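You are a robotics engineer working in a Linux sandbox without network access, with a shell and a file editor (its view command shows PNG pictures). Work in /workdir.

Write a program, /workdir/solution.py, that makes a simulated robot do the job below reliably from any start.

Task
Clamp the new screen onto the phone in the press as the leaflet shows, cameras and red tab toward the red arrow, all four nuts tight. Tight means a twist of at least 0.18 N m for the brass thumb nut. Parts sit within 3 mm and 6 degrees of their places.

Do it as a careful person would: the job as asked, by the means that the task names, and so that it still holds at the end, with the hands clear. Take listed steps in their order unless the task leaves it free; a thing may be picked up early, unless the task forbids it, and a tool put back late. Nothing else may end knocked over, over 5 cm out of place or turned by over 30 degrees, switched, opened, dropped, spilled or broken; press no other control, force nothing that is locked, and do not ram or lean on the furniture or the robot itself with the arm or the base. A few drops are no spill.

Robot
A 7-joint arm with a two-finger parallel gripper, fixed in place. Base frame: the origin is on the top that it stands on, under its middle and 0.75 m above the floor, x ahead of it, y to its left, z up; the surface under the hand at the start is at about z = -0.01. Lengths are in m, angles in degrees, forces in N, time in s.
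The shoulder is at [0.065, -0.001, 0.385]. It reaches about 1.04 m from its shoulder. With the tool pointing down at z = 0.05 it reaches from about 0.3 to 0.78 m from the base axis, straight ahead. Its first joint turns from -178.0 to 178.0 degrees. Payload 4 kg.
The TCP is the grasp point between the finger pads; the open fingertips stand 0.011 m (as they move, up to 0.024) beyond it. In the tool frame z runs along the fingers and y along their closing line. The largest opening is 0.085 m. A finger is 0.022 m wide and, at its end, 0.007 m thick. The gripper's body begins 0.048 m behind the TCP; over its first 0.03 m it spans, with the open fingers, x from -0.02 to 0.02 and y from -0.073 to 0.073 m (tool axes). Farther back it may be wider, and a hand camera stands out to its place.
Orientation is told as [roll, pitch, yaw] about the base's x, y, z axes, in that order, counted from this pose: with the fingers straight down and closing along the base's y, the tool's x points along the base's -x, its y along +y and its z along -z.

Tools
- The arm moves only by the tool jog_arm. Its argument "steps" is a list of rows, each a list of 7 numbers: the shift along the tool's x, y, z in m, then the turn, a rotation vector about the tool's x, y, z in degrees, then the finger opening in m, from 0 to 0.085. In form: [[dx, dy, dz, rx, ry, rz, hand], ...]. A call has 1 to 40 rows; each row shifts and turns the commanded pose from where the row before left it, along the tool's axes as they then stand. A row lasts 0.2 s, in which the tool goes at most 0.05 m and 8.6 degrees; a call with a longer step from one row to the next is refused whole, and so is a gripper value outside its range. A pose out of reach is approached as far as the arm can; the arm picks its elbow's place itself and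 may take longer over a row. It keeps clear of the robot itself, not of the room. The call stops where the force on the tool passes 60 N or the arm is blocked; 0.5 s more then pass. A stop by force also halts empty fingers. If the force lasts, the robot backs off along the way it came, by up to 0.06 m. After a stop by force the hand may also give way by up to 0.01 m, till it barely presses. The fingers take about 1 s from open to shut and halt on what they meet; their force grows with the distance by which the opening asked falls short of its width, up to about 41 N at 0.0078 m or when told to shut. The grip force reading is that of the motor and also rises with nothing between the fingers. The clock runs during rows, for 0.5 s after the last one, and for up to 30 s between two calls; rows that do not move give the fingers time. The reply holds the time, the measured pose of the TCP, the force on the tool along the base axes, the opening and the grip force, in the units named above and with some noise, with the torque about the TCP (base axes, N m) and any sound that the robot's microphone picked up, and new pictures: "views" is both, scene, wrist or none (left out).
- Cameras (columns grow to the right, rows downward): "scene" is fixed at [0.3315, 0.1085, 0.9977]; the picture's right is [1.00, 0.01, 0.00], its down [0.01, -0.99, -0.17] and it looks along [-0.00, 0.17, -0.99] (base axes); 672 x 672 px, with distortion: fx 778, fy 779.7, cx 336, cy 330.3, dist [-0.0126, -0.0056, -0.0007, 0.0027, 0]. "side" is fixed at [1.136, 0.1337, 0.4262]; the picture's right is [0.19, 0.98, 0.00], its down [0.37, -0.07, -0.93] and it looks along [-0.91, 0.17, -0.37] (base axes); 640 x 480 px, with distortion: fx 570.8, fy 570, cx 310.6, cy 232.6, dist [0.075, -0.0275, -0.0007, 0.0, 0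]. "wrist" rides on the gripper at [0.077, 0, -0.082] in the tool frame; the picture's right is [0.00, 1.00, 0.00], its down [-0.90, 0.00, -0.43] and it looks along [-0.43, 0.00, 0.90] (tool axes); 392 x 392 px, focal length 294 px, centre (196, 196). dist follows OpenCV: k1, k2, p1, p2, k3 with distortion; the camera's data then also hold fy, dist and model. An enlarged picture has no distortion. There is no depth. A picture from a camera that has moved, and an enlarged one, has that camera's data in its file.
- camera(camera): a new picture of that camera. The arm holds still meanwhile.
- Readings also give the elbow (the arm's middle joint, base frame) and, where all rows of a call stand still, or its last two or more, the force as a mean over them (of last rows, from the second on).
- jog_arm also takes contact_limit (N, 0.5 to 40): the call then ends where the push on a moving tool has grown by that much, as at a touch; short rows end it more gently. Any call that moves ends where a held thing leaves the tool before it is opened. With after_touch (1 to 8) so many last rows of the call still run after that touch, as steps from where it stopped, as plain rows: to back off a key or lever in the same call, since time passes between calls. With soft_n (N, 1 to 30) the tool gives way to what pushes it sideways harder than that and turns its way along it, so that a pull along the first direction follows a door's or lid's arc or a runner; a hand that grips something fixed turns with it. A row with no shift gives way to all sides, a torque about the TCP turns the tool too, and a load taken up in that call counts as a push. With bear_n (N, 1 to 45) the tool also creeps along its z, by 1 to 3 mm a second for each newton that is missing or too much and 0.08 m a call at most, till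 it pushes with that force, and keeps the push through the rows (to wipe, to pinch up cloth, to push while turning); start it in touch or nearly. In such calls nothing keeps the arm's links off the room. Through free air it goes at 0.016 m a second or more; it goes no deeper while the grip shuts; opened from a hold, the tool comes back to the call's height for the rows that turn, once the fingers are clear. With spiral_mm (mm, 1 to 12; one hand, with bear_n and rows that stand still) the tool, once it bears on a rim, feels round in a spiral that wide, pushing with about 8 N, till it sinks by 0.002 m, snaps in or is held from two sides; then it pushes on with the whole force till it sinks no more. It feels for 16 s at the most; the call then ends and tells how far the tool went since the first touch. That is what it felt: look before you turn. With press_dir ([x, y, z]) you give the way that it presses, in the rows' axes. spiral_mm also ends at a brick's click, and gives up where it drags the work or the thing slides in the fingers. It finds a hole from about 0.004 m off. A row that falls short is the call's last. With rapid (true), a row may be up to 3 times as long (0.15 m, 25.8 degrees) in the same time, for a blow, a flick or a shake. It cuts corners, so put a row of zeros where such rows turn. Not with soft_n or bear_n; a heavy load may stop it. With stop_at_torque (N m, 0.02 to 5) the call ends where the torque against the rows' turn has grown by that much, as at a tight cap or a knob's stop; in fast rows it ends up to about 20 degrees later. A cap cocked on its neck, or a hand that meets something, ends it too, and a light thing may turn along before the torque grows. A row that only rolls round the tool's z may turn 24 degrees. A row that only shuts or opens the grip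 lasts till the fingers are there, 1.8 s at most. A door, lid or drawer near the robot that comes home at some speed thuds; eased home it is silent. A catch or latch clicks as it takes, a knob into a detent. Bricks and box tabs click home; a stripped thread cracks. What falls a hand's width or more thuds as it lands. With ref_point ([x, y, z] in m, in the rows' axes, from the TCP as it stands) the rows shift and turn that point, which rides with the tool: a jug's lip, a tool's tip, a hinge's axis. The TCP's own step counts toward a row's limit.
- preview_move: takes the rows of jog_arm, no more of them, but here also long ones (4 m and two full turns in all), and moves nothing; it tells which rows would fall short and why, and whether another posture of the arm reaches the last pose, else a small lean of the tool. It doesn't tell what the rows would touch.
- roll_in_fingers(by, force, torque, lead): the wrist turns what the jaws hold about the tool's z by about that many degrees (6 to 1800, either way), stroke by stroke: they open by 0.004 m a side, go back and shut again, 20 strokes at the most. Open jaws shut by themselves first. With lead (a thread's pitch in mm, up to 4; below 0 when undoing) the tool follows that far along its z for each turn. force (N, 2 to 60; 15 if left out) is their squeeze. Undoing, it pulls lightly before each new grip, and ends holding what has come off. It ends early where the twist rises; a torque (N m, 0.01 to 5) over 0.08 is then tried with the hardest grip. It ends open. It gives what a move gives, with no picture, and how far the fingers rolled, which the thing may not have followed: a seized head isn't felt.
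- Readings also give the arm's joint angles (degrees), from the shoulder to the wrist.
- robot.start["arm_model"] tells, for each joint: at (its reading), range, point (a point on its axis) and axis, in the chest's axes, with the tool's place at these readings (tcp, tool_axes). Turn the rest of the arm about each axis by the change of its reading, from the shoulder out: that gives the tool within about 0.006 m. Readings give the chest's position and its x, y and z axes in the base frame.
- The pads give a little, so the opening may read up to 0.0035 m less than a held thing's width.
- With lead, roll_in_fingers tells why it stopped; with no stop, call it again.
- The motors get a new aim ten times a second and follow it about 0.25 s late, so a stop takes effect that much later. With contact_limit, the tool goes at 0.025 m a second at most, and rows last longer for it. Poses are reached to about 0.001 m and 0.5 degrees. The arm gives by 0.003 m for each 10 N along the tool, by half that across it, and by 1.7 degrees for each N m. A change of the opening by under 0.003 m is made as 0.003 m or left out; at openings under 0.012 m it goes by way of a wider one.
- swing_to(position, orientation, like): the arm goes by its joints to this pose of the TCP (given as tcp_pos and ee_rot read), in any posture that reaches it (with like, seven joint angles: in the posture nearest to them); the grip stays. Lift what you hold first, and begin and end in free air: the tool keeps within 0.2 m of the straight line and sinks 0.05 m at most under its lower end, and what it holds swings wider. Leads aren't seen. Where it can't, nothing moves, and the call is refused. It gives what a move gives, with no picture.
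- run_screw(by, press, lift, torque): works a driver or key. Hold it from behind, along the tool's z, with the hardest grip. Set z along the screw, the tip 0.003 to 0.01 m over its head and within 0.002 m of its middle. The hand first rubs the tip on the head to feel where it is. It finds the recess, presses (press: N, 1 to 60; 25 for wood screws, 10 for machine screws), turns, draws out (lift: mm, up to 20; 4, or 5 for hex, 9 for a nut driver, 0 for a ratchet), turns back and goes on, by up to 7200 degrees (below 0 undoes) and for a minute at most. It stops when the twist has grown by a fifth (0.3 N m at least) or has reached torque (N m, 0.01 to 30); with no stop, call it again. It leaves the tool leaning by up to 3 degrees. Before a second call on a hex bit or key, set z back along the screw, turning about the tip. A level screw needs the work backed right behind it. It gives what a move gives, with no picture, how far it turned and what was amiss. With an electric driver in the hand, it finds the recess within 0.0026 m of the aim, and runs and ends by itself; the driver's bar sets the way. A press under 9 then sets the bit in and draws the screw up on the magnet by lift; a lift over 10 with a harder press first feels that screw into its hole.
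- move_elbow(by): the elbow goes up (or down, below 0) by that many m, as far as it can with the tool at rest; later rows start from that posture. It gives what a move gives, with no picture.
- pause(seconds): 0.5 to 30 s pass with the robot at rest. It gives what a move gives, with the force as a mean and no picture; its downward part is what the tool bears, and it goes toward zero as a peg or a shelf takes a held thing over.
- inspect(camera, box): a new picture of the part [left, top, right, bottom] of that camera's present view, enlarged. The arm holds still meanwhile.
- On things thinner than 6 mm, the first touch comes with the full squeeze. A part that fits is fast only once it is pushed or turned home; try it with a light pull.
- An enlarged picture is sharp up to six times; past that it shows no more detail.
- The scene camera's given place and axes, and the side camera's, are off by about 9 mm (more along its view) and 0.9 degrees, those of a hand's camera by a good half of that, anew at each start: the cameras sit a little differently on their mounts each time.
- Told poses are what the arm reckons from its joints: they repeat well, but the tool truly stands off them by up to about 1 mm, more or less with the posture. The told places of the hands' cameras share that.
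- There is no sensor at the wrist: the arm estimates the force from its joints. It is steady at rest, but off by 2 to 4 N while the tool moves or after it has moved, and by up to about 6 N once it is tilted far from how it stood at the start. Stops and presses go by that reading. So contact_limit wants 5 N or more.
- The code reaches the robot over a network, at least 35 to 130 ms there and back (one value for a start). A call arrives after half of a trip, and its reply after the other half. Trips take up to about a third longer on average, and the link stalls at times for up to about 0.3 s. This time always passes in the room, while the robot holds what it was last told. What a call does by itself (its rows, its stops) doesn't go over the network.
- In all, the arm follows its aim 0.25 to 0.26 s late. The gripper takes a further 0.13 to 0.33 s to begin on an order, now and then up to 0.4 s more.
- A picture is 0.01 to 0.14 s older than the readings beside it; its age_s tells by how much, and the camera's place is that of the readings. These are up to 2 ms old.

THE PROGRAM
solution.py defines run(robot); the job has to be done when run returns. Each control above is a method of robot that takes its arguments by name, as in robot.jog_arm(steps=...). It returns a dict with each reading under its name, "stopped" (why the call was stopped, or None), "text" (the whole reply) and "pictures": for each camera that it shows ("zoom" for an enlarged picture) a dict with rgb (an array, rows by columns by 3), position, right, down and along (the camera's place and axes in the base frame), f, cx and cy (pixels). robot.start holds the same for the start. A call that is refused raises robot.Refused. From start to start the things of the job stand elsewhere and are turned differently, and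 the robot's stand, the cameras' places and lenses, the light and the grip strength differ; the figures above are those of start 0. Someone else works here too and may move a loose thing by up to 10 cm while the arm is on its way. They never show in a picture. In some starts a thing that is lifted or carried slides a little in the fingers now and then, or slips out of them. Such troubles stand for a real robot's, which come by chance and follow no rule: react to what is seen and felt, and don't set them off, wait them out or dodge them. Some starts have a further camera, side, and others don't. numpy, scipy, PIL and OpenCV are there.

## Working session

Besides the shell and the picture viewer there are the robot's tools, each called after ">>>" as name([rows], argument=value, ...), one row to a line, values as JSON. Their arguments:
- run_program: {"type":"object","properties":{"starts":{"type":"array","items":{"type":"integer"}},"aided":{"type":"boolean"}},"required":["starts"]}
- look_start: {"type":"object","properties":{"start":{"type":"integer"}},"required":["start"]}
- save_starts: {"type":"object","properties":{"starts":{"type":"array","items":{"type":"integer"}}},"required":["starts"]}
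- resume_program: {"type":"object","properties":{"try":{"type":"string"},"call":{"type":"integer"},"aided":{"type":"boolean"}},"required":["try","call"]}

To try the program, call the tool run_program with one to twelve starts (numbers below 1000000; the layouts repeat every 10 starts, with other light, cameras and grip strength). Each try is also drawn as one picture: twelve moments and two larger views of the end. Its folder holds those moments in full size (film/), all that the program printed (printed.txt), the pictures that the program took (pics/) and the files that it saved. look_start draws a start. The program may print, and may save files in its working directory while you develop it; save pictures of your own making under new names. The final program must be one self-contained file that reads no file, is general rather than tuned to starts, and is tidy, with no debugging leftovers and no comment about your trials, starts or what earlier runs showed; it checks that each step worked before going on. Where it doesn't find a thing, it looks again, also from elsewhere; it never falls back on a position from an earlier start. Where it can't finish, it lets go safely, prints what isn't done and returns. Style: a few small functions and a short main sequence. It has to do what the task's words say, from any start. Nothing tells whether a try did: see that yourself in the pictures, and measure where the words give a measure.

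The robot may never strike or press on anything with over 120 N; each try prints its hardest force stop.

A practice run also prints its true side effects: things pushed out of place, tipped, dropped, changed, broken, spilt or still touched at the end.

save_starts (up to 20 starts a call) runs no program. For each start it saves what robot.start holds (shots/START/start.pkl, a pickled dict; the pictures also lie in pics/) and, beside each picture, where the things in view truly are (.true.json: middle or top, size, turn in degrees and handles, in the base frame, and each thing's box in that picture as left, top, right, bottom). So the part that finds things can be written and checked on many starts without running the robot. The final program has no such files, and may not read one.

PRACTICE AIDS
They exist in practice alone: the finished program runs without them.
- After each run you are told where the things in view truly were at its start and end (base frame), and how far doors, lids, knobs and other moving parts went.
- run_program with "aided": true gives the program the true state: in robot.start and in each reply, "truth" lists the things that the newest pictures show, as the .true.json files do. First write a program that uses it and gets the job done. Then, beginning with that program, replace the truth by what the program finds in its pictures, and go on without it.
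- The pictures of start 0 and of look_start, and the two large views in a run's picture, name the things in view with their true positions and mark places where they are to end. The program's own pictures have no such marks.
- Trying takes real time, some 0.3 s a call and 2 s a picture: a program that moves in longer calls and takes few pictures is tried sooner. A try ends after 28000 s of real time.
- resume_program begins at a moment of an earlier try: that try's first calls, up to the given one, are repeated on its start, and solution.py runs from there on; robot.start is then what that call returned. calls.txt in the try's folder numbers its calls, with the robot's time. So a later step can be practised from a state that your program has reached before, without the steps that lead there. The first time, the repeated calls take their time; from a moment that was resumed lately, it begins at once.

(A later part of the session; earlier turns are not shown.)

View /workdir/v/a.png

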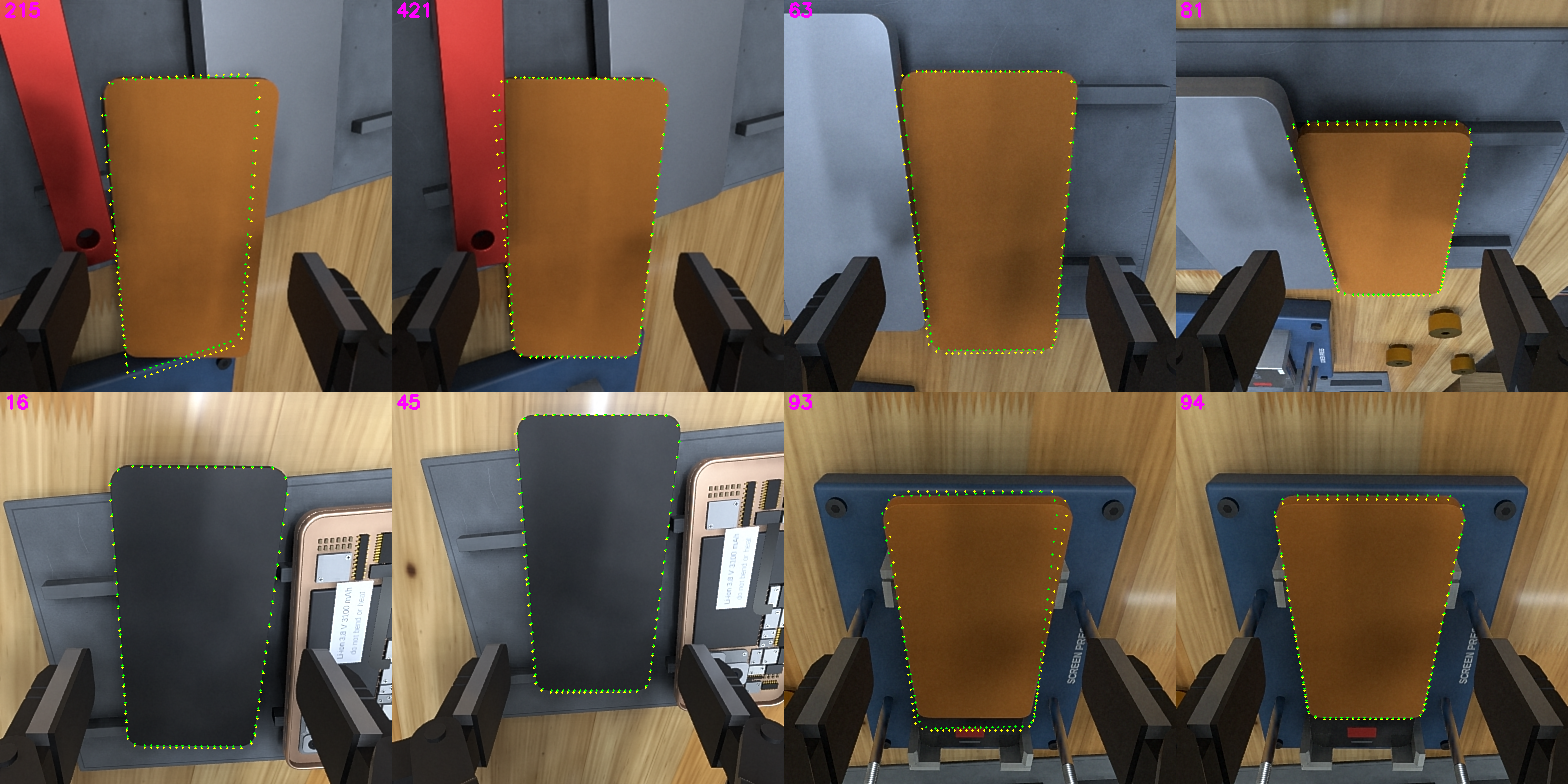

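```bash
cd /workdir && wc -l src/* && cat src/a_geometry.py src/b_models.py src/c_vision.py
```

```text
   78 src/a_geometry.py
   78 src/b_models.py
  145 src/c_vision.py
  103 src/d_parts.py
  143 src/e_arm.py
   86 src/f_press.py
  416 src/g_bench.py
 1049 total
"""Clamp a new screen onto a phone in the screen press.

Poses are 4 x 4 matrices in the base frame. A thing's frame has its origin in the middle of
its top face, z up and x along its length; the press's x points away from its red arrow.
"""
import contextlib
import itertools
import re
from dataclasses import dataclass

import cv2
import numpy as np
from scipy.ndimage import shift
from scipy.optimize import least_squares
from scipy.spatial.transform import Rotation

MM = 0.001
inv = np.linalg.inv


class Trouble(Exception):
    """A step could not be done."""


class Lost(Trouble):
    """A part is nowhere to be seen."""


# ---------------------------------------------------------------- poses

def frame(x=0.0, y=0.0, z=0.0, yaw=0.0, pitch=0.0, roll=0.0):
    pose = np.eye(4)
    pose[:3, :3] = Rotation.from_euler("xyz", [roll, pitch, yaw], degrees=True).as_matrix()
    pose[:3, 3] = x, y, z
    return pose


DOWNWARD = frame(roll=180)      # the tool over a thing, with the hand camera on its +x side


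def carry(pose, points):
    return np.asarray(points) @ pose[:3, :3].T + pose[:3, 3]


def wrap(angle):
    return (angle + 180) % 360 - 180


def yaw_of(pose):
    return np.degrees(np.arctan2(pose[1, 0], pose[0, 0]))


def tilt_of(pose):
    return np.degrees(np.arccos(min(1.0, abs(pose[2, 2]))))


def apart(a, b):
    """Level distance between two poses."""
    return np.hypot(*(a[:2, 3] - b[:2, 3]))


def at_height(pose, z):
    moved = pose.copy()
    moved[2, 3] = z
    return moved


def raised(pose, by):
    return at_height(pose, pose[2, 3] + by)


def levelled(pose):
    return frame(*pose[:3, 3], yaw_of(pose))


def offset_of(pose):
    """A pose's shift and its turn as a rotation vector in degrees."""
    return pose[:3, 3], Rotation.from_matrix(pose[:3, :3]).as_rotvec(degrees=True)


# ---------------------------------------------------------------- shapes of the things
# An outline is a table of edge points: x, y, z, the outward normal, and the height of the wall
# below. A wall that faces the camera is seen by its foot, or left out if its height is UNCLEAR.

UNCLEAR = np.nan


def line(start, end, z=0.0, wall=UNCLEAR, spacing=2.5):
    """Edge points between two corners, taken anticlockwise; sizes in mm."""
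    start, end = np.array(start, float), np.array(end, float)
    length = np.hypot(*(end - start))
    dx, dy = (end - start) / length
    count = max(2, round(length / spacing))
    return np.array([[*(start + (end - start) * (k + 0.5) / count) * MM, z * MM, dy, -dx, wall * MM]
                     for k in range(count)])


def arc(x, y, radius, count, z=0.0, wall=0.0, span=360):
    angles = np.radians((np.arange(count) + 0.5) * span / count)
    return np.array([[(x + radius * c) * MM, (y + radius * s) * MM, z * MM, c, s, wall * MM]
                     for c, s in zip(np.cos(angles), np.sin(angles))])


def mirrored(*edges):
    """A whole outline from its quarter."""
    quarter = np.vstack(edges)
    return np.vstack([quarter * [sx, sy, 1, sx, sy, 1] for sx in (1, -1) for sy in (1, -1)])


def slab_edges(z, wall):
    return mirrored(line((62, 0), (62, 22), z, wall, 1.5), arc(55, 22, 7, 4, z, wall, span=90),
                    line((55, 29), (0, 29), z, wall))


@dataclass(frozen=True, eq=False)
class Kind:
    name: str
    thickness: float
    edges: np.ndarray
    bite: float                 # how far below its top the fingertips take it
    length: float = 0.124
    width: float = 0.058
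    rest: float = 0.010         # how high over the table it is laid out


# The phone's shiny rim gives no sure edge, so it is known by its label, battery, chip and camera lenses.
PHONE_LENSES = [(-38.4, 1.7, 4.4), (-31.4, 13.9, 4.4), (-44.9, 16.0, 3.3)]      # x, y, radius in mm
PHONE_INSIDES = np.vstack([
    line((0, 14), (0, 2), 0, 0, 1.5), line((1, 1.5), (30, 1.5), 0, 0), line((30, 14.6), (1, 14.6), 0, 0),
    line((30, 23.3), (-19, 23.3), -1.1, 0), line((12, -22), (31, -22), -1.1, 0),
    line((52.9, -21), (52.9, -9), -2.5, 0, 1), *(arc(*lens, 14, -0.4) for lens in PHONE_LENSES)])

SCREEN_TAB = frame(x=-0.0474)
TAB_EDGES = mirrored(line((5, 0), (5, 7.5), 0, 0, 1), line((4.5, 8.1), (0, 8.1), 0, 0, 1)) + [SCREEN_TAB[0, 3], *[0] * 5]

CUSHION = Kind("black cushion", 0.005, slab_edges(-0.7, 3), 0.012)
PHONE = Kind("phone", 0.007, PHONE_INSIDES, 0.013)
SCREEN = Kind("new screen", 0.003, np.vstack([slab_edges(-0.3, 0.5), TAB_EDGES]), 0.010)
PAD = Kind("orange pad", 0.006, slab_edges(-0.7, 0), 0.012)
PLATE = Kind("pressure plate", 0.010, slab_edges(-1, 0), 0.0115)
BAR = Kind("clamp bar", 0.010, mirrored(line((59, 0), (59, 8), -0.5, 0, 1), line((58, 8.8), (0, 8.8), -0.5, 0),
                                        arc(48, 0, 4.2, 14, span=180)), 0.015, 0.118, 0.018)
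NUT = Kind("thumb nut", 0.016, np.vstack([arc(0, 0, 12.7, 40), arc(0, 0, 12.7, 24, wall=11), arc(0, 0, 3.2, 16)]),
           0.014, 0.025, 0.025, 0.0)

PRESS_EDGES = np.vstack([
    mirrored(line((89.7, 0), (89.7, 58), -1.7, spacing=5), line((84, 63.7), (0, 63.7), -1.7, spacing=5),
             line((67.5, 17), (67.5, 33), 25.9), line((66, 34.5), (50, 34.5), 25.9),
             arc(81, 55, 4, 8, 2.3, UNCLEAR)),
    line((-71.9, -10), (-71.9, 10), wall=0), line((-73, 11.3), (-85, 1), wall=0),
    line((-85, -1), (-73, -11.3), wall=0)])
BED_HEIGHT = 0.016                      # over the table; the heights below are over the bed
GUIDE_TOP, THREAD_START, STUD_TOP = 0.026, 0.0465, 0.053
STUD_X, STUD_Y = 0.038, 0.048
STUD_POINTS = np.vstack([arc(sx * 38, sy * 48, 3, 6, z)[:, :3] for sx in (1, -1) for sy in (1, -1) for z in (35, 53)])
PITCH = 1.0                             # mm


# ---------------------------------------------------------------- pictures

class View:
    """A picture with its camera's pose, corrected by the error of the camera's mount."""

    def __init__(self, picture, mount=np.eye(4)):
        self.told = np.eye(4)
        self.told[:3] = np.column_stack([picture[k] for k in ("right", "down", "along", "position")])
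        self.pose = self.told @ mount
        self.lens = np.array([[picture["f"], 0, picture["cx"]],
                              [0, picture.get("fy", picture["f"]), picture["cy"]], [0, 0, 1.0]])
        self.rgb = np.asarray(picture["rgb"], np.float32)
        if picture.get("dist") is not None:
            self.rgb = cv2.undistort(self.rgb, self.lens, np.asarray(picture["dist"], float))

    def project(self, points):
        rays = carry(inv(self.pose), points) @ self.lens.T
        return rays[..., :2] / np.maximum(rays[..., 2:], 1e-6)

    def sample(self, pixels):
        """Colours at a 2-D array of pixels; NaN outside the picture."""
        return cv2.remap(self.rgb, pixels.astype(np.float32), None, cv2.INTER_LINEAR,
                         borderValue=(np.nan,) * 3)

    def plan(self, pose, half_x, half_y, step):
        """The plane of a pose as seen from straight above, and the places of its cells."""
        x, y = np.meshgrid(np.arange(-half_x, half_x + step / 2, step),
                           np.arange(-half_y, half_y + step / 2, step))
        places = carry(pose, np.dstack([x, y, np.zeros_like(x)]))
        return self.sample(self.project(places)), places

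    def pixel_at(self, pose):
        """The size of a pixel at a pose's distance."""
        return np.linalg.norm(self.pose[:3, 3] - pose[:3, 3]) / self.lens[0, 0]

    def apart(self, a, b):
        """Distance between two poses across the line of sight."""
        return np.linalg.norm(self.project(a[:3, 3]) - self.project(b[:3, 3])) * self.pixel_at(a)


def is_red(rgb, ratio=1.5):
    red, green, blue = np.moveaxis(rgb, -1, 0)
    return (red > ratio * np.maximum(green, blue) + 10) & (blue + 5 > 0.6 * green)


def spot_press(view, height):
    """Rough pose of the press: a blue plate of the right size with a red arrow at one end."""
    step = 2 * MM
    rgb, places = view.plan(frame(*view.pose[:2, 3], height), 0.75, 0.75, step)
    blueness = (rgb[..., 2] - rgb[..., 0]) / (rgb[..., 2] + rgb[..., 0] + 10)
    best, best_error = None, 0.3
    for threshold in (0.08, 0.15, 0.22):
        blue = cv2.morphologyEx(np.uint8(blueness > threshold), cv2.MORPH_OPEN, np.ones((2, 2)))
        for contour in cv2.findContours(blue, cv2.RETR_EXTERNAL, cv2.CHAIN_APPROX_SIMPLE)[0]:
            middle, sides, angle = cv2.minAreaRect(contour)
            length, width = max(sides) * step, min(sides) * step
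            if not 0.14 < length < 0.22 or cv2.contourArea(contour) < 0.75 * sides[0] * sides[1]:
                continue
            scale = length / 0.180
            error = abs(scale - 1) + 2 * abs(width / scale / 0.128 - 1)
            centre = places[0, 0] + step * np.array([*middle, 0])
            centre = view.pose[:3, 3] + (centre - view.pose[:3, 3]) / scale
            for end in (0, 180):
                pose = frame(*centre, angle + end + 90 * (sides[0] < sides[1]))
                arrow = view.plan(pose @ frame(x=-0.077), 0.012, 0.014, MM)[0]
                if error < best_error and is_red(arrow, 1.9).mean() > 0.04:
                    best, best_error = pose, error
    return best


def find_edges(view, pose, edges, reach):
    """Look across each visible model edge, within reach (m), for the sharpest change of colour.

    Returns the model points, the picture's normals there, the pixels found and their contrast.
    """
    facing = np.sum((carry(inv(pose), view.pose[:3, 3])[:2] - edges[:, :2]) * edges[:, 3:5], axis=1) > 0
    model = edges[:, :3] - np.outer(np.where(facing, edges[:, 5], 0), [0, 0, 1])
    clear = np.isfinite(model[:, 2])
    model, outward = model[clear], edges[clear, 3:5] @ pose[:3, :2].T
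    points = carry(pose, model)
    pixels = view.project(points)
    along = view.project(points + MM * np.cross(pose[:3, 2], outward)) - pixels
    normals = along[:, ::-1] * [1, -1] / np.linalg.norm(along, axis=1, keepdims=True)
    span = max(3.0, reach / view.pixel_at(pose))
    offsets = np.arange(-span - 1, span + 1.25, 0.5)
    across = pixels[:, None] + offsets[:, None] * normals[:, None]
    profile = np.mean([view.sample(across + k * along[:, None]) for k in (-0.6, 0, 0.6)], axis=0)
    contrast = np.linalg.norm(profile[:, 3:] - profile[:, :-3], axis=2)
    offsets = (offsets[3:] + offsets[:-3]) / 2
    use = np.isfinite(contrast).all(axis=1)
    contrast = contrast[use]
    peak = 1 + np.argmax((contrast * np.exp(-(offsets / span) ** 2))[:, 1:-1], axis=1)
    before, top, after = (contrast[np.arange(len(peak)), peak + k] for k in (-1, 0, 1))
    offset = offsets[peak] + 0.5 * np.clip((after - before) / (4 * top - 2 * before - 2 * after + 1e-6), -1, 1)
    return model[use], normals[use], pixels[use] + offset[:, None] * normals[use], top


def nudged(pose, change):
    """A pose shifted (mm) and turned (degrees: yaw, pitch, roll) in its own frame."""
    return pose @ frame(*np.multiply(change[:3], MM), *change[3:])


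def fit_outline(view, pose, edges, give, reaches=(4, 3, 2, 1.2, 0.8)):
    """Fit an outline to a picture; give says how far each of nudged's six values may stray.

    Returns the pose and the share of the visible outline that lies on an edge in the picture.
    """
    change, share, pixel = np.zeros(6), 0.0, view.pixel_at(pose) / MM
    for reach in reaches:
        points, normals, found, contrast = find_edges(view, nudged(pose, change), edges, reach * MM)
        if len(points) < len(edges) / 4:
            return pose, 0.0
        weight = np.minimum(contrast / 20, 1)

        def misses(change):
            seen = view.project(carry(nudged(pose, change), points))
            return np.sum((seen - found) * normals, axis=1) * pixel

        def residuals(change):
            off = misses(change) / (reach / 3)
            return np.r_[weight * off / (1 + off ** 2) ** 0.4, change / give]

        change = least_squares(residuals, change, max_nfev=20).x
        share = np.mean((np.abs(misses(change)) < max(0.45, 0.6 * pixel)) & (contrast > 8))
    return nudged(pose, change), share


def best_fit(view, guesses, edges, give):
    """The best of the fits from several guesses, the likeliest first: a later one has to be clearly better."""
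    best, best_share = guesses[0], 0.0
    for guess in guesses:
        pose, share = fit_outline(view, guess, edges, give)
        if share > best_share + 0.02:
            best, best_share = pose, share
        if best_share > 0.95:
            break
    return best, best_share


def along_sight(view, pose, lifts):
    """The pose moved along the camera's line of sight, so that it rises by each lift (mm)."""
    sight = view.pose[:3, 3] - pose[:3, 3]
    return [frame(*sight / sight[2] * lift * MM) @ pose for lift in lifts]
```

```bash
cd /workdir && cat src/d_parts.py src/e_arm.py src/f_press.py
```

```text
# ---------------------------------------------------------------- recognising the parts

def peaks(score, least):
    """Row and column of each local maximum of a map."""
    return np.argwhere((score >= cv2.dilate(score, np.ones((9, 9), np.uint8))) & (score > least))


def rectangles(view, kind, centre, tilt, radius):
    """Scored poses round a centre, tilted as given, where all four sides of a part lie on edges."""
    step = 2 * MM
    length, width = kind.length / step, kind.width / step
    for yaw in range(0, 180, 3):
        pose = centre @ frame(0, 0, 0, yaw, *tilt)
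        rgb, places = view.plan(pose, radius + kind.length / 2, radius + kind.length / 2, step)
        across, along = (np.nan_to_num(np.linalg.norm(slope, axis=2))
                         for slope in np.gradient(np.sqrt(rgb + 10), axis=(0, 1)))
        ends = cv2.blur(np.tanh(2 * np.maximum(along - across, 0)), (1, round(0.8 * width) | 1))
        sides = cv2.blur(np.tanh(2 * np.maximum(across - along, 0)), (round(0.9 * length) | 1, 1))
        score = np.prod([shift(ends, (0, sign * length / 2), order=1) * shift(sides, (sign * width / 2, 0), order=1)
                         for sign in (1, -1)], axis=0) ** 0.25
        for row, column in peaks(score, 0.5):
            yield score[row, column], frame(*places[row, column] - pose[:3, 3]) @ pose


def yellow_rings(view, centre, radius):
    """Scored poses round a centre where a disc of a nut's size is yellower than all about it."""
    rgb, places = view.plan(centre, radius + 0.03, radius + 0.03, MM)
    red, green, blue = np.moveaxis(np.nan_to_num(rgb), 2, 0)
    yellow = (green - blue - 0.5 * np.abs(red - green)) / (green + blue + 10)
    distance = np.hypot(*np.mgrid[-22:23, -22:23])
    inside, outside = (np.float32((low < distance) & (distance < high)) for low, high in ((5, 12), (15, 22)))
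    score = cv2.filter2D(yellow, -1, inside / inside.sum() - outside / outside.sum())
    for row, column in peaks(score, 0.06):
        yield score[row, column], frame(*places[row, column], yaw_of(centre))


def shows_lenses(view, pose):
    shade = view.plan(pose, 0.06, 0.028, MM)[0].mean(axis=2)
    spots = cv2.blur(shade, (13, 13)) / (cv2.blur(shade, (5, 5)) + 10)
    spots = cv2.dilate(spots, np.ones((7, 7), np.uint8))
    return sum(spots[round(y) + 28, round(x) + 60] > 1.3 for x, y, _ in PHONE_LENSES) >= 2


def looks_like(view, kind, pose):
    """Whether the face at a pose has the part's colours and marks, the right way round."""
    face = view.plan(pose, kind.length / 2 - 4 * MM, kind.width / 2 - 4 * MM, MM)[0]
    if np.isfinite(face).mean() < 0.8:
        return False
    colour = red, green, blue = np.nanmedian(face, axis=(0, 1))
    if kind is BAR:
        return is_red(colour)
    if kind is NUT:
        hole = view.plan(pose, 1.5 * MM, 1.5 * MM, MM)[0] - colour
        return green > 0.58 * red and blue < 0.75 * green and np.abs(hole).mean() > 0.13 * colour.mean()
    if kind is PHONE:
        return shows_lenses(view, pose)
    grey = 0.65 < (blue + 5) / (red + 5) < 1.6
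    tabs = [is_red(view.plan(end @ SCREEN_TAB, 4 * MM, 7 * MM, MM)[0]).mean() > 0.4
            for end in (pose, pose @ frame(yaw=180))]
    if kind is SCREEN:
        return grey and tabs[0] and not tabs[1]
    shade = cv2.GaussianBlur(np.log(face.mean(axis=2) + 20), (0, 0), 1.5)
    if any(tabs) or np.mean(np.hypot(*np.gradient(shade)) > 0.04) > 0.1:
        return False
    if kind is PAD:
        return green < 0.8 * red and blue < 0.6 * green
    surround = view.plan(pose, kind.length / 2, kind.width / 2 + 8 * MM, MM)[0][[0, 2, -3, -1]]
    dark = colour.mean() < min(120, 0.82 * np.nanmedian(surround))
    return grey and dark == (kind is CUSHION)


def fit_part(view, kind, guesses, askew):
    """A lying part's pose near one of the guesses and how well it fits; unless askew it keeps their tilt."""
    lean = 5 if askew else 0.02
    give = [5, 5, 5 if askew else 0.5, 0.02 if kind is NUT else 3, lean, lean]
    pose, share = best_fit(view, guesses, kind.edges, give)
    return levelled(pose) if tilt_of(pose) < 2.5 else pose, share if looks_like(view, kind, pose) else 0.0


def locate(view, kind, centre, radius, tilts=((0, 0),), lifts=(0,)):
    """The pose of each part of a kind that a picture shows within a radius of a centre.

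    They are sought at the given tilts (pitch, roll) and at the given heights (mm) over the centre.
    """
    guesses = []
    for plane in along_sight(view, centre, lifts):
        guesses += yellow_rings(view, plane, radius) if kind is NUT else [
            guess for tilt in tilts for guess in rectangles(view, kind, plane, tilt, radius)]
    fits, overlap = [], 0.8 * kind.width
    for _, guess in sorted(guesses, key=lambda item: -item[0]):
        if len(fits) == 60 or apart(guess, centre) > radius or any(
                share > 0.85 and view.apart(pose, guess) < overlap for pose, share in fits):
            continue
        ends = [end for end in (guess, guess @ frame(yaw=180)) if looks_like(view, kind, end)]
        if ends:
            fits.append(fit_part(view, kind, ends if kind is PHONE else ends[:1], askew=len(lifts) > 1))
    found = []
    for pose, share in sorted(fits, key=lambda fit: -fit[1]):
        if share > 0.7 and all(view.apart(other, pose) > overlap for other in found):
            found.append(pose)
    return found


# ---------------------------------------------------------------- the arm

def fingertip_lead(opening):
    """How far the fingertips stand beyond the TCP; they swing forward as they close."""
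    return np.sqrt(0.0575 ** 2 - (opening / 2 - 0.0055) ** 2) - 0.033


def bearing(pose):
    """Direction of a pose as seen from the arm's first joint."""
    return np.degrees(np.arctan2(pose[1, 3], pose[0, 3] - 0.06))


def box_corners(pose, half_x, half_y):
    return carry(pose, [[sx * half_x, sy * half_y, 0] for sx in (1, -1) for sy in (1, -1)])


class Arm:
    """Moves by absolute poses and takes pictures with the hand camera."""

    def __init__(self, robot):
        self.robot = robot
        self.take(robot.start)
        self.aim = self.pose
        self.opening = 0.085
        self.camera = inv(self.pose) @ View(robot.start["pictures"]["wrist"]).told
        self.mount = np.eye(4)

    def take(self, reading):
        self.reading = reading
        roll, pitch, yaw = reading["ee_rot"]
        self.pose = frame(*reading["tcp_pos"], yaw, pitch, roll) @ frame(pitch=180)

    def wrist_angle(self, goal):
        """About where the last joint would stand at a pose."""
        return wrap(self.reading["joint angles"][6] + yaw_of(goal) - bearing(goal)
                    - yaw_of(self.aim) + bearing(self.aim))

    def rows(self, goals, step, degrees=8):
        """Rows that lead through the poses, turning the way that the last joint can go."""
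        rows, last = [], self.aim
        for start, goal in zip((self.aim, *goals), goals):
            turn = wrap(yaw_of(goal) - yaw_of(start))
            if abs(turn) > 20:
                turn = self.wrist_angle(goal) - self.wrist_angle(start) + wrap(bearing(goal) - bearing(start))
            lean = Rotation.from_matrix((inv(frame(yaw=turn) @ start) @ goal)[:3, :3]).as_rotvec(degrees=True)
            way = goal[:3, 3] - start[:3, 3]
            count = 1 + int(max(np.linalg.norm(way) / step, (abs(turn) + np.linalg.norm(lean)) / degrees))
            for share in np.arange(1, count + 1) / count:
                pose = frame(yaw=turn * share) @ start
                pose[:3, :3] = pose[:3, :3] @ Rotation.from_rotvec(lean * share, degrees=True).as_matrix()
                pose[:3, 3] = start[:3, 3] + way * share
                rows.append([*np.concatenate(offset_of(inv(last) @ pose)).tolist(), self.opening])
                last = pose
        return rows

    def reaches(self, *goals):
        return (all(abs(self.wrist_angle(goal)) < 168 for goal in goals)
                and "fall short" not in self.robot.preview_move(steps=self.rows(goals, 0.1, 25))["text"])

    def jog(self, rows, **options):
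        for first in range(0, len(rows), 40):
            self.take(self.robot.jog_arm(steps=rows[first:first + 40], views="none", **options))
            if self.reading["stopped"]:
                break

    def attempt(self, goal, step, rest=0, **options):
        """Go straight toward a pose; true if it was reached.

        Rows count from the commanded pose, which is kept as the aim and eased toward the readings.
        """
        self.jog(self.rows([goal], step) + [[0.0] * 6 + [self.opening]] * rest, **options)
        stopped = self.reading["stopped"]
        aim = at_height(goal, self.pose[2, 3]) if stopped else goal
        miss, turn = offset_of(inv(aim) @ self.pose)
        error = max(np.linalg.norm(miss) / MM, 2 * np.linalg.norm(turn))
        if options and not stopped and error < 8:
            self.aim = aim
        else:
            self.aim = aim @ frame(*0.3 * miss, *0.3 * turn[::-1]) if error < 3 else self.pose
        return error < 3 and not stopped

    def move(self, goal, step=0.035, rest=0):
        for _ in range(3):
            if self.attempt(goal, step, rest):
                return
            if self.reading["stopped"]:
                break
        raise Trouble(self.reading["stopped"] or "the arm fell short of a pose")

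    def lower(self, goal, step=4 * MM, force=6):
        """Go down gently; true if nothing was in the way."""
        return self.attempt(goal, step, contact_limit=force)

    def rise(self, height):
        if self.aim[2, 3] < height - 2 * MM:
            self.move(at_height(self.aim, height), step=0.02)

    def straighten(self):
        """Return to the plain posture, elbow up, if the arm has wound itself out of it."""
        joints = self.reading["joint angles"]
        if abs(joints[4]) < 90 and abs(joints[2]) > 30:
            self.take(self.robot.move_elbow(by=0.3))
        elif abs(joints[4]) > 90 and self.opening > 0:
            self.rise(0.33)
            heading = float(bearing(self.pose))
            self.take(self.robot.swing_to(position=carry(frame(x=0.06, yaw=heading), [0.4, 0, 0.35]).tolist(),
                                          orientation=[0, 0, wrap(heading + 180)],
                                          like=[heading, 20, 0, 100, 0, 60, 0]))
            self.aim = self.pose

    def travel(self, goal, height):
        """Go to a pose by way of a height that clears everything."""
        self.rise(height)
        self.straighten()
        self.move(at_height(goal, max(height, goal[2, 3])), rest=1)
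        if goal[2, 3] < height:
            self.move(goal, step=0.02)

    def grip(self, opening):
        self.opening = opening
        self.jog([[0.0] * 6 + [opening]])

    def holds(self, kind):
        return self.opening == 0 and abs(self.reading["width"] - kind.width) < 4.5 * MM

    def view(self):
        return View(self.robot.camera(camera="wrist")["pictures"]["wrist"], self.mount)

    def close_view(self, pose, half_x, half_y):
        """An enlarged picture of a rectangle round a pose."""
        lens = self.robot.start["pictures"]["wrist"]
        rays = carry(inv(self.pose @ self.camera @ self.mount), box_corners(pose, half_x, half_y))
        pixels = rays[:, :2] / rays[:, 2:] * lens["f"] + [lens["cx"], lens["cy"]]
        full = len(lens["rgb"])
        side = np.clip(np.ptp(pixels, axis=0).max(), full / 6, full - 2)
        corner = np.clip((pixels.min(axis=0) + pixels.max(axis=0) - side) / 2, 0, full - side)
        box = [int(value) for value in (*corner, *(corner + side))]
        reply = self.robot.inspect(camera="wrist", box=box)
        if "tcp_pos" in reply:
            self.take(reply)
        return View(reply["pictures"]["zoom"], self.mount)


# ---------------------------------------------------------------- finding the press

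FAR_STATIONS = [(0, 0), (-80, 0), (0, -0.075), (100, 0), (0, 0.06), (45, -0.04), (-45, 0.04), (20, 0)]  # turn, shift
NEAR_TURNS = [90, -80, 0, 45, -45, 20]


def viewpoint(target, heading, height):
    """The tool pose from which the camera looks steeply down on a target; it leans back for a far one."""
    lean = -12 if np.hypot(*target[:2, 3]) > 0.62 else 0
    return frame(*target[:3, 3], heading, lean) @ frame(x=0.3 * height - 0.055, z=height) @ DOWNWARD


def search_press(arm):
    """Look for the press with both cameras, from ever new places of the arm."""
    pictures = arm.robot.start["pictures"]
    views = [View(pictures["scene"]), View(pictures["wrist"])]
    side = np.sign(bearing(arm.pose)) or 1
    for angle in side * np.array([15, 45, 75, -15, -45, -75, 0]):
        for view in views:
            press = spot_press(view, 0.01)
            if press is not None:
                return press
        for between in np.linspace(bearing(arm.aim), angle, 4)[1:]:
            arm.move(frame(x=0.06, yaw=between) @ frame(x=0.48, z=0.34) @ DOWNWARD)
        views = [arm.view(), View(arm.robot.camera(camera="scene")["pictures"]["scene"])]
    raise Trouble("the press was not found")


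def sight_press(arm, press, stations, count):
    """Picture the press from so many stations; returns each camera's told pose and the press as it saw it."""
    sightings = []
    for station in stations:
        arm.move(station, rest=2)
        view = arm.close_view(press, 0.115, 0.09) if sightings else arm.view()
        spotted = spot_press(view, press[2, 3])
        guesses = [press] + ([] if spotted is None else along_sight(view, spotted, range(0, 25, 5)))
        pose, share = best_fit(view, guesses, PRESS_EDGES, [5, 5, 10, 3, 1, 1])
        if share > 0.8:
            press = press if sightings else levelled(pose)
            sightings.append((view.told, inv(view.pose) @ pose))
        if len(sightings) == count:
            return sightings
    raise Trouble("the press could not be measured")


def solve_mount(sightings, press):
    """The camera mount's error and the press's pose, at its given height, that agree with all sightings."""
    def rays(pose):
        points = carry(pose, PRESS_EDGES[::4, :3])
        return points[:, :2] / points[:, 2:]

    def unpack(values):
        return nudged(np.eye(4), values[:6]), nudged(press, [*values[6:8], 0, values[8], 0, 0])

    def misses(values):
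        mount, pose = unpack(values)
        return np.ravel([rays(inv(told @ mount) @ pose) - rays(seen) for told, seen in sightings]) / MM

    return unpack(least_squares(misses, np.zeros(9)).x)


def touch_press(arm, press):
    """Pictures from upright poses leave the height open: settle it by a light touch."""
    arm.opening = 0.058
    tool = press @ frame(z=fingertip_lead(arm.opening)) @ DOWNWARD
    arm.travel(raised(tool, 0.03), tool[2, 3] + 0.12)
    if arm.lower(raised(tool, -0.035), step=3 * MM):
        raise Trouble("the press's bed was not where it was seen")
    press = raised(press, arm.pose[2, 3] - tool[2, 3])
    arm.rise(press[2, 3] + 0.1)
    arm.opening = 0.085
    return press


def measure_press(arm, press):
    """Measure the press, and with it how the hand camera really sits, from several sides, far and near."""
    arm.travel(viewpoint(press, yaw_of(press), 0.3), 0.32)
    far = sight_press(arm, press, [viewpoint(press @ frame(y=aside), yaw_of(press) + turn, 0.19)
                                   for turn, aside in FAR_STATIONS], 5)
    press = touch_press(arm, solve_mount(far, levelled(np.matmul(*far[0])))[1])
    arm.mount, press = solve_mount(far, press)
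    near = sight_press(arm, press, [press @ frame(z=0.1, yaw=turn) @ DOWNWARD for turn in NEAR_TURNS], 3)
    arm.mount, press = solve_mount(far + near, press)
    return press
```

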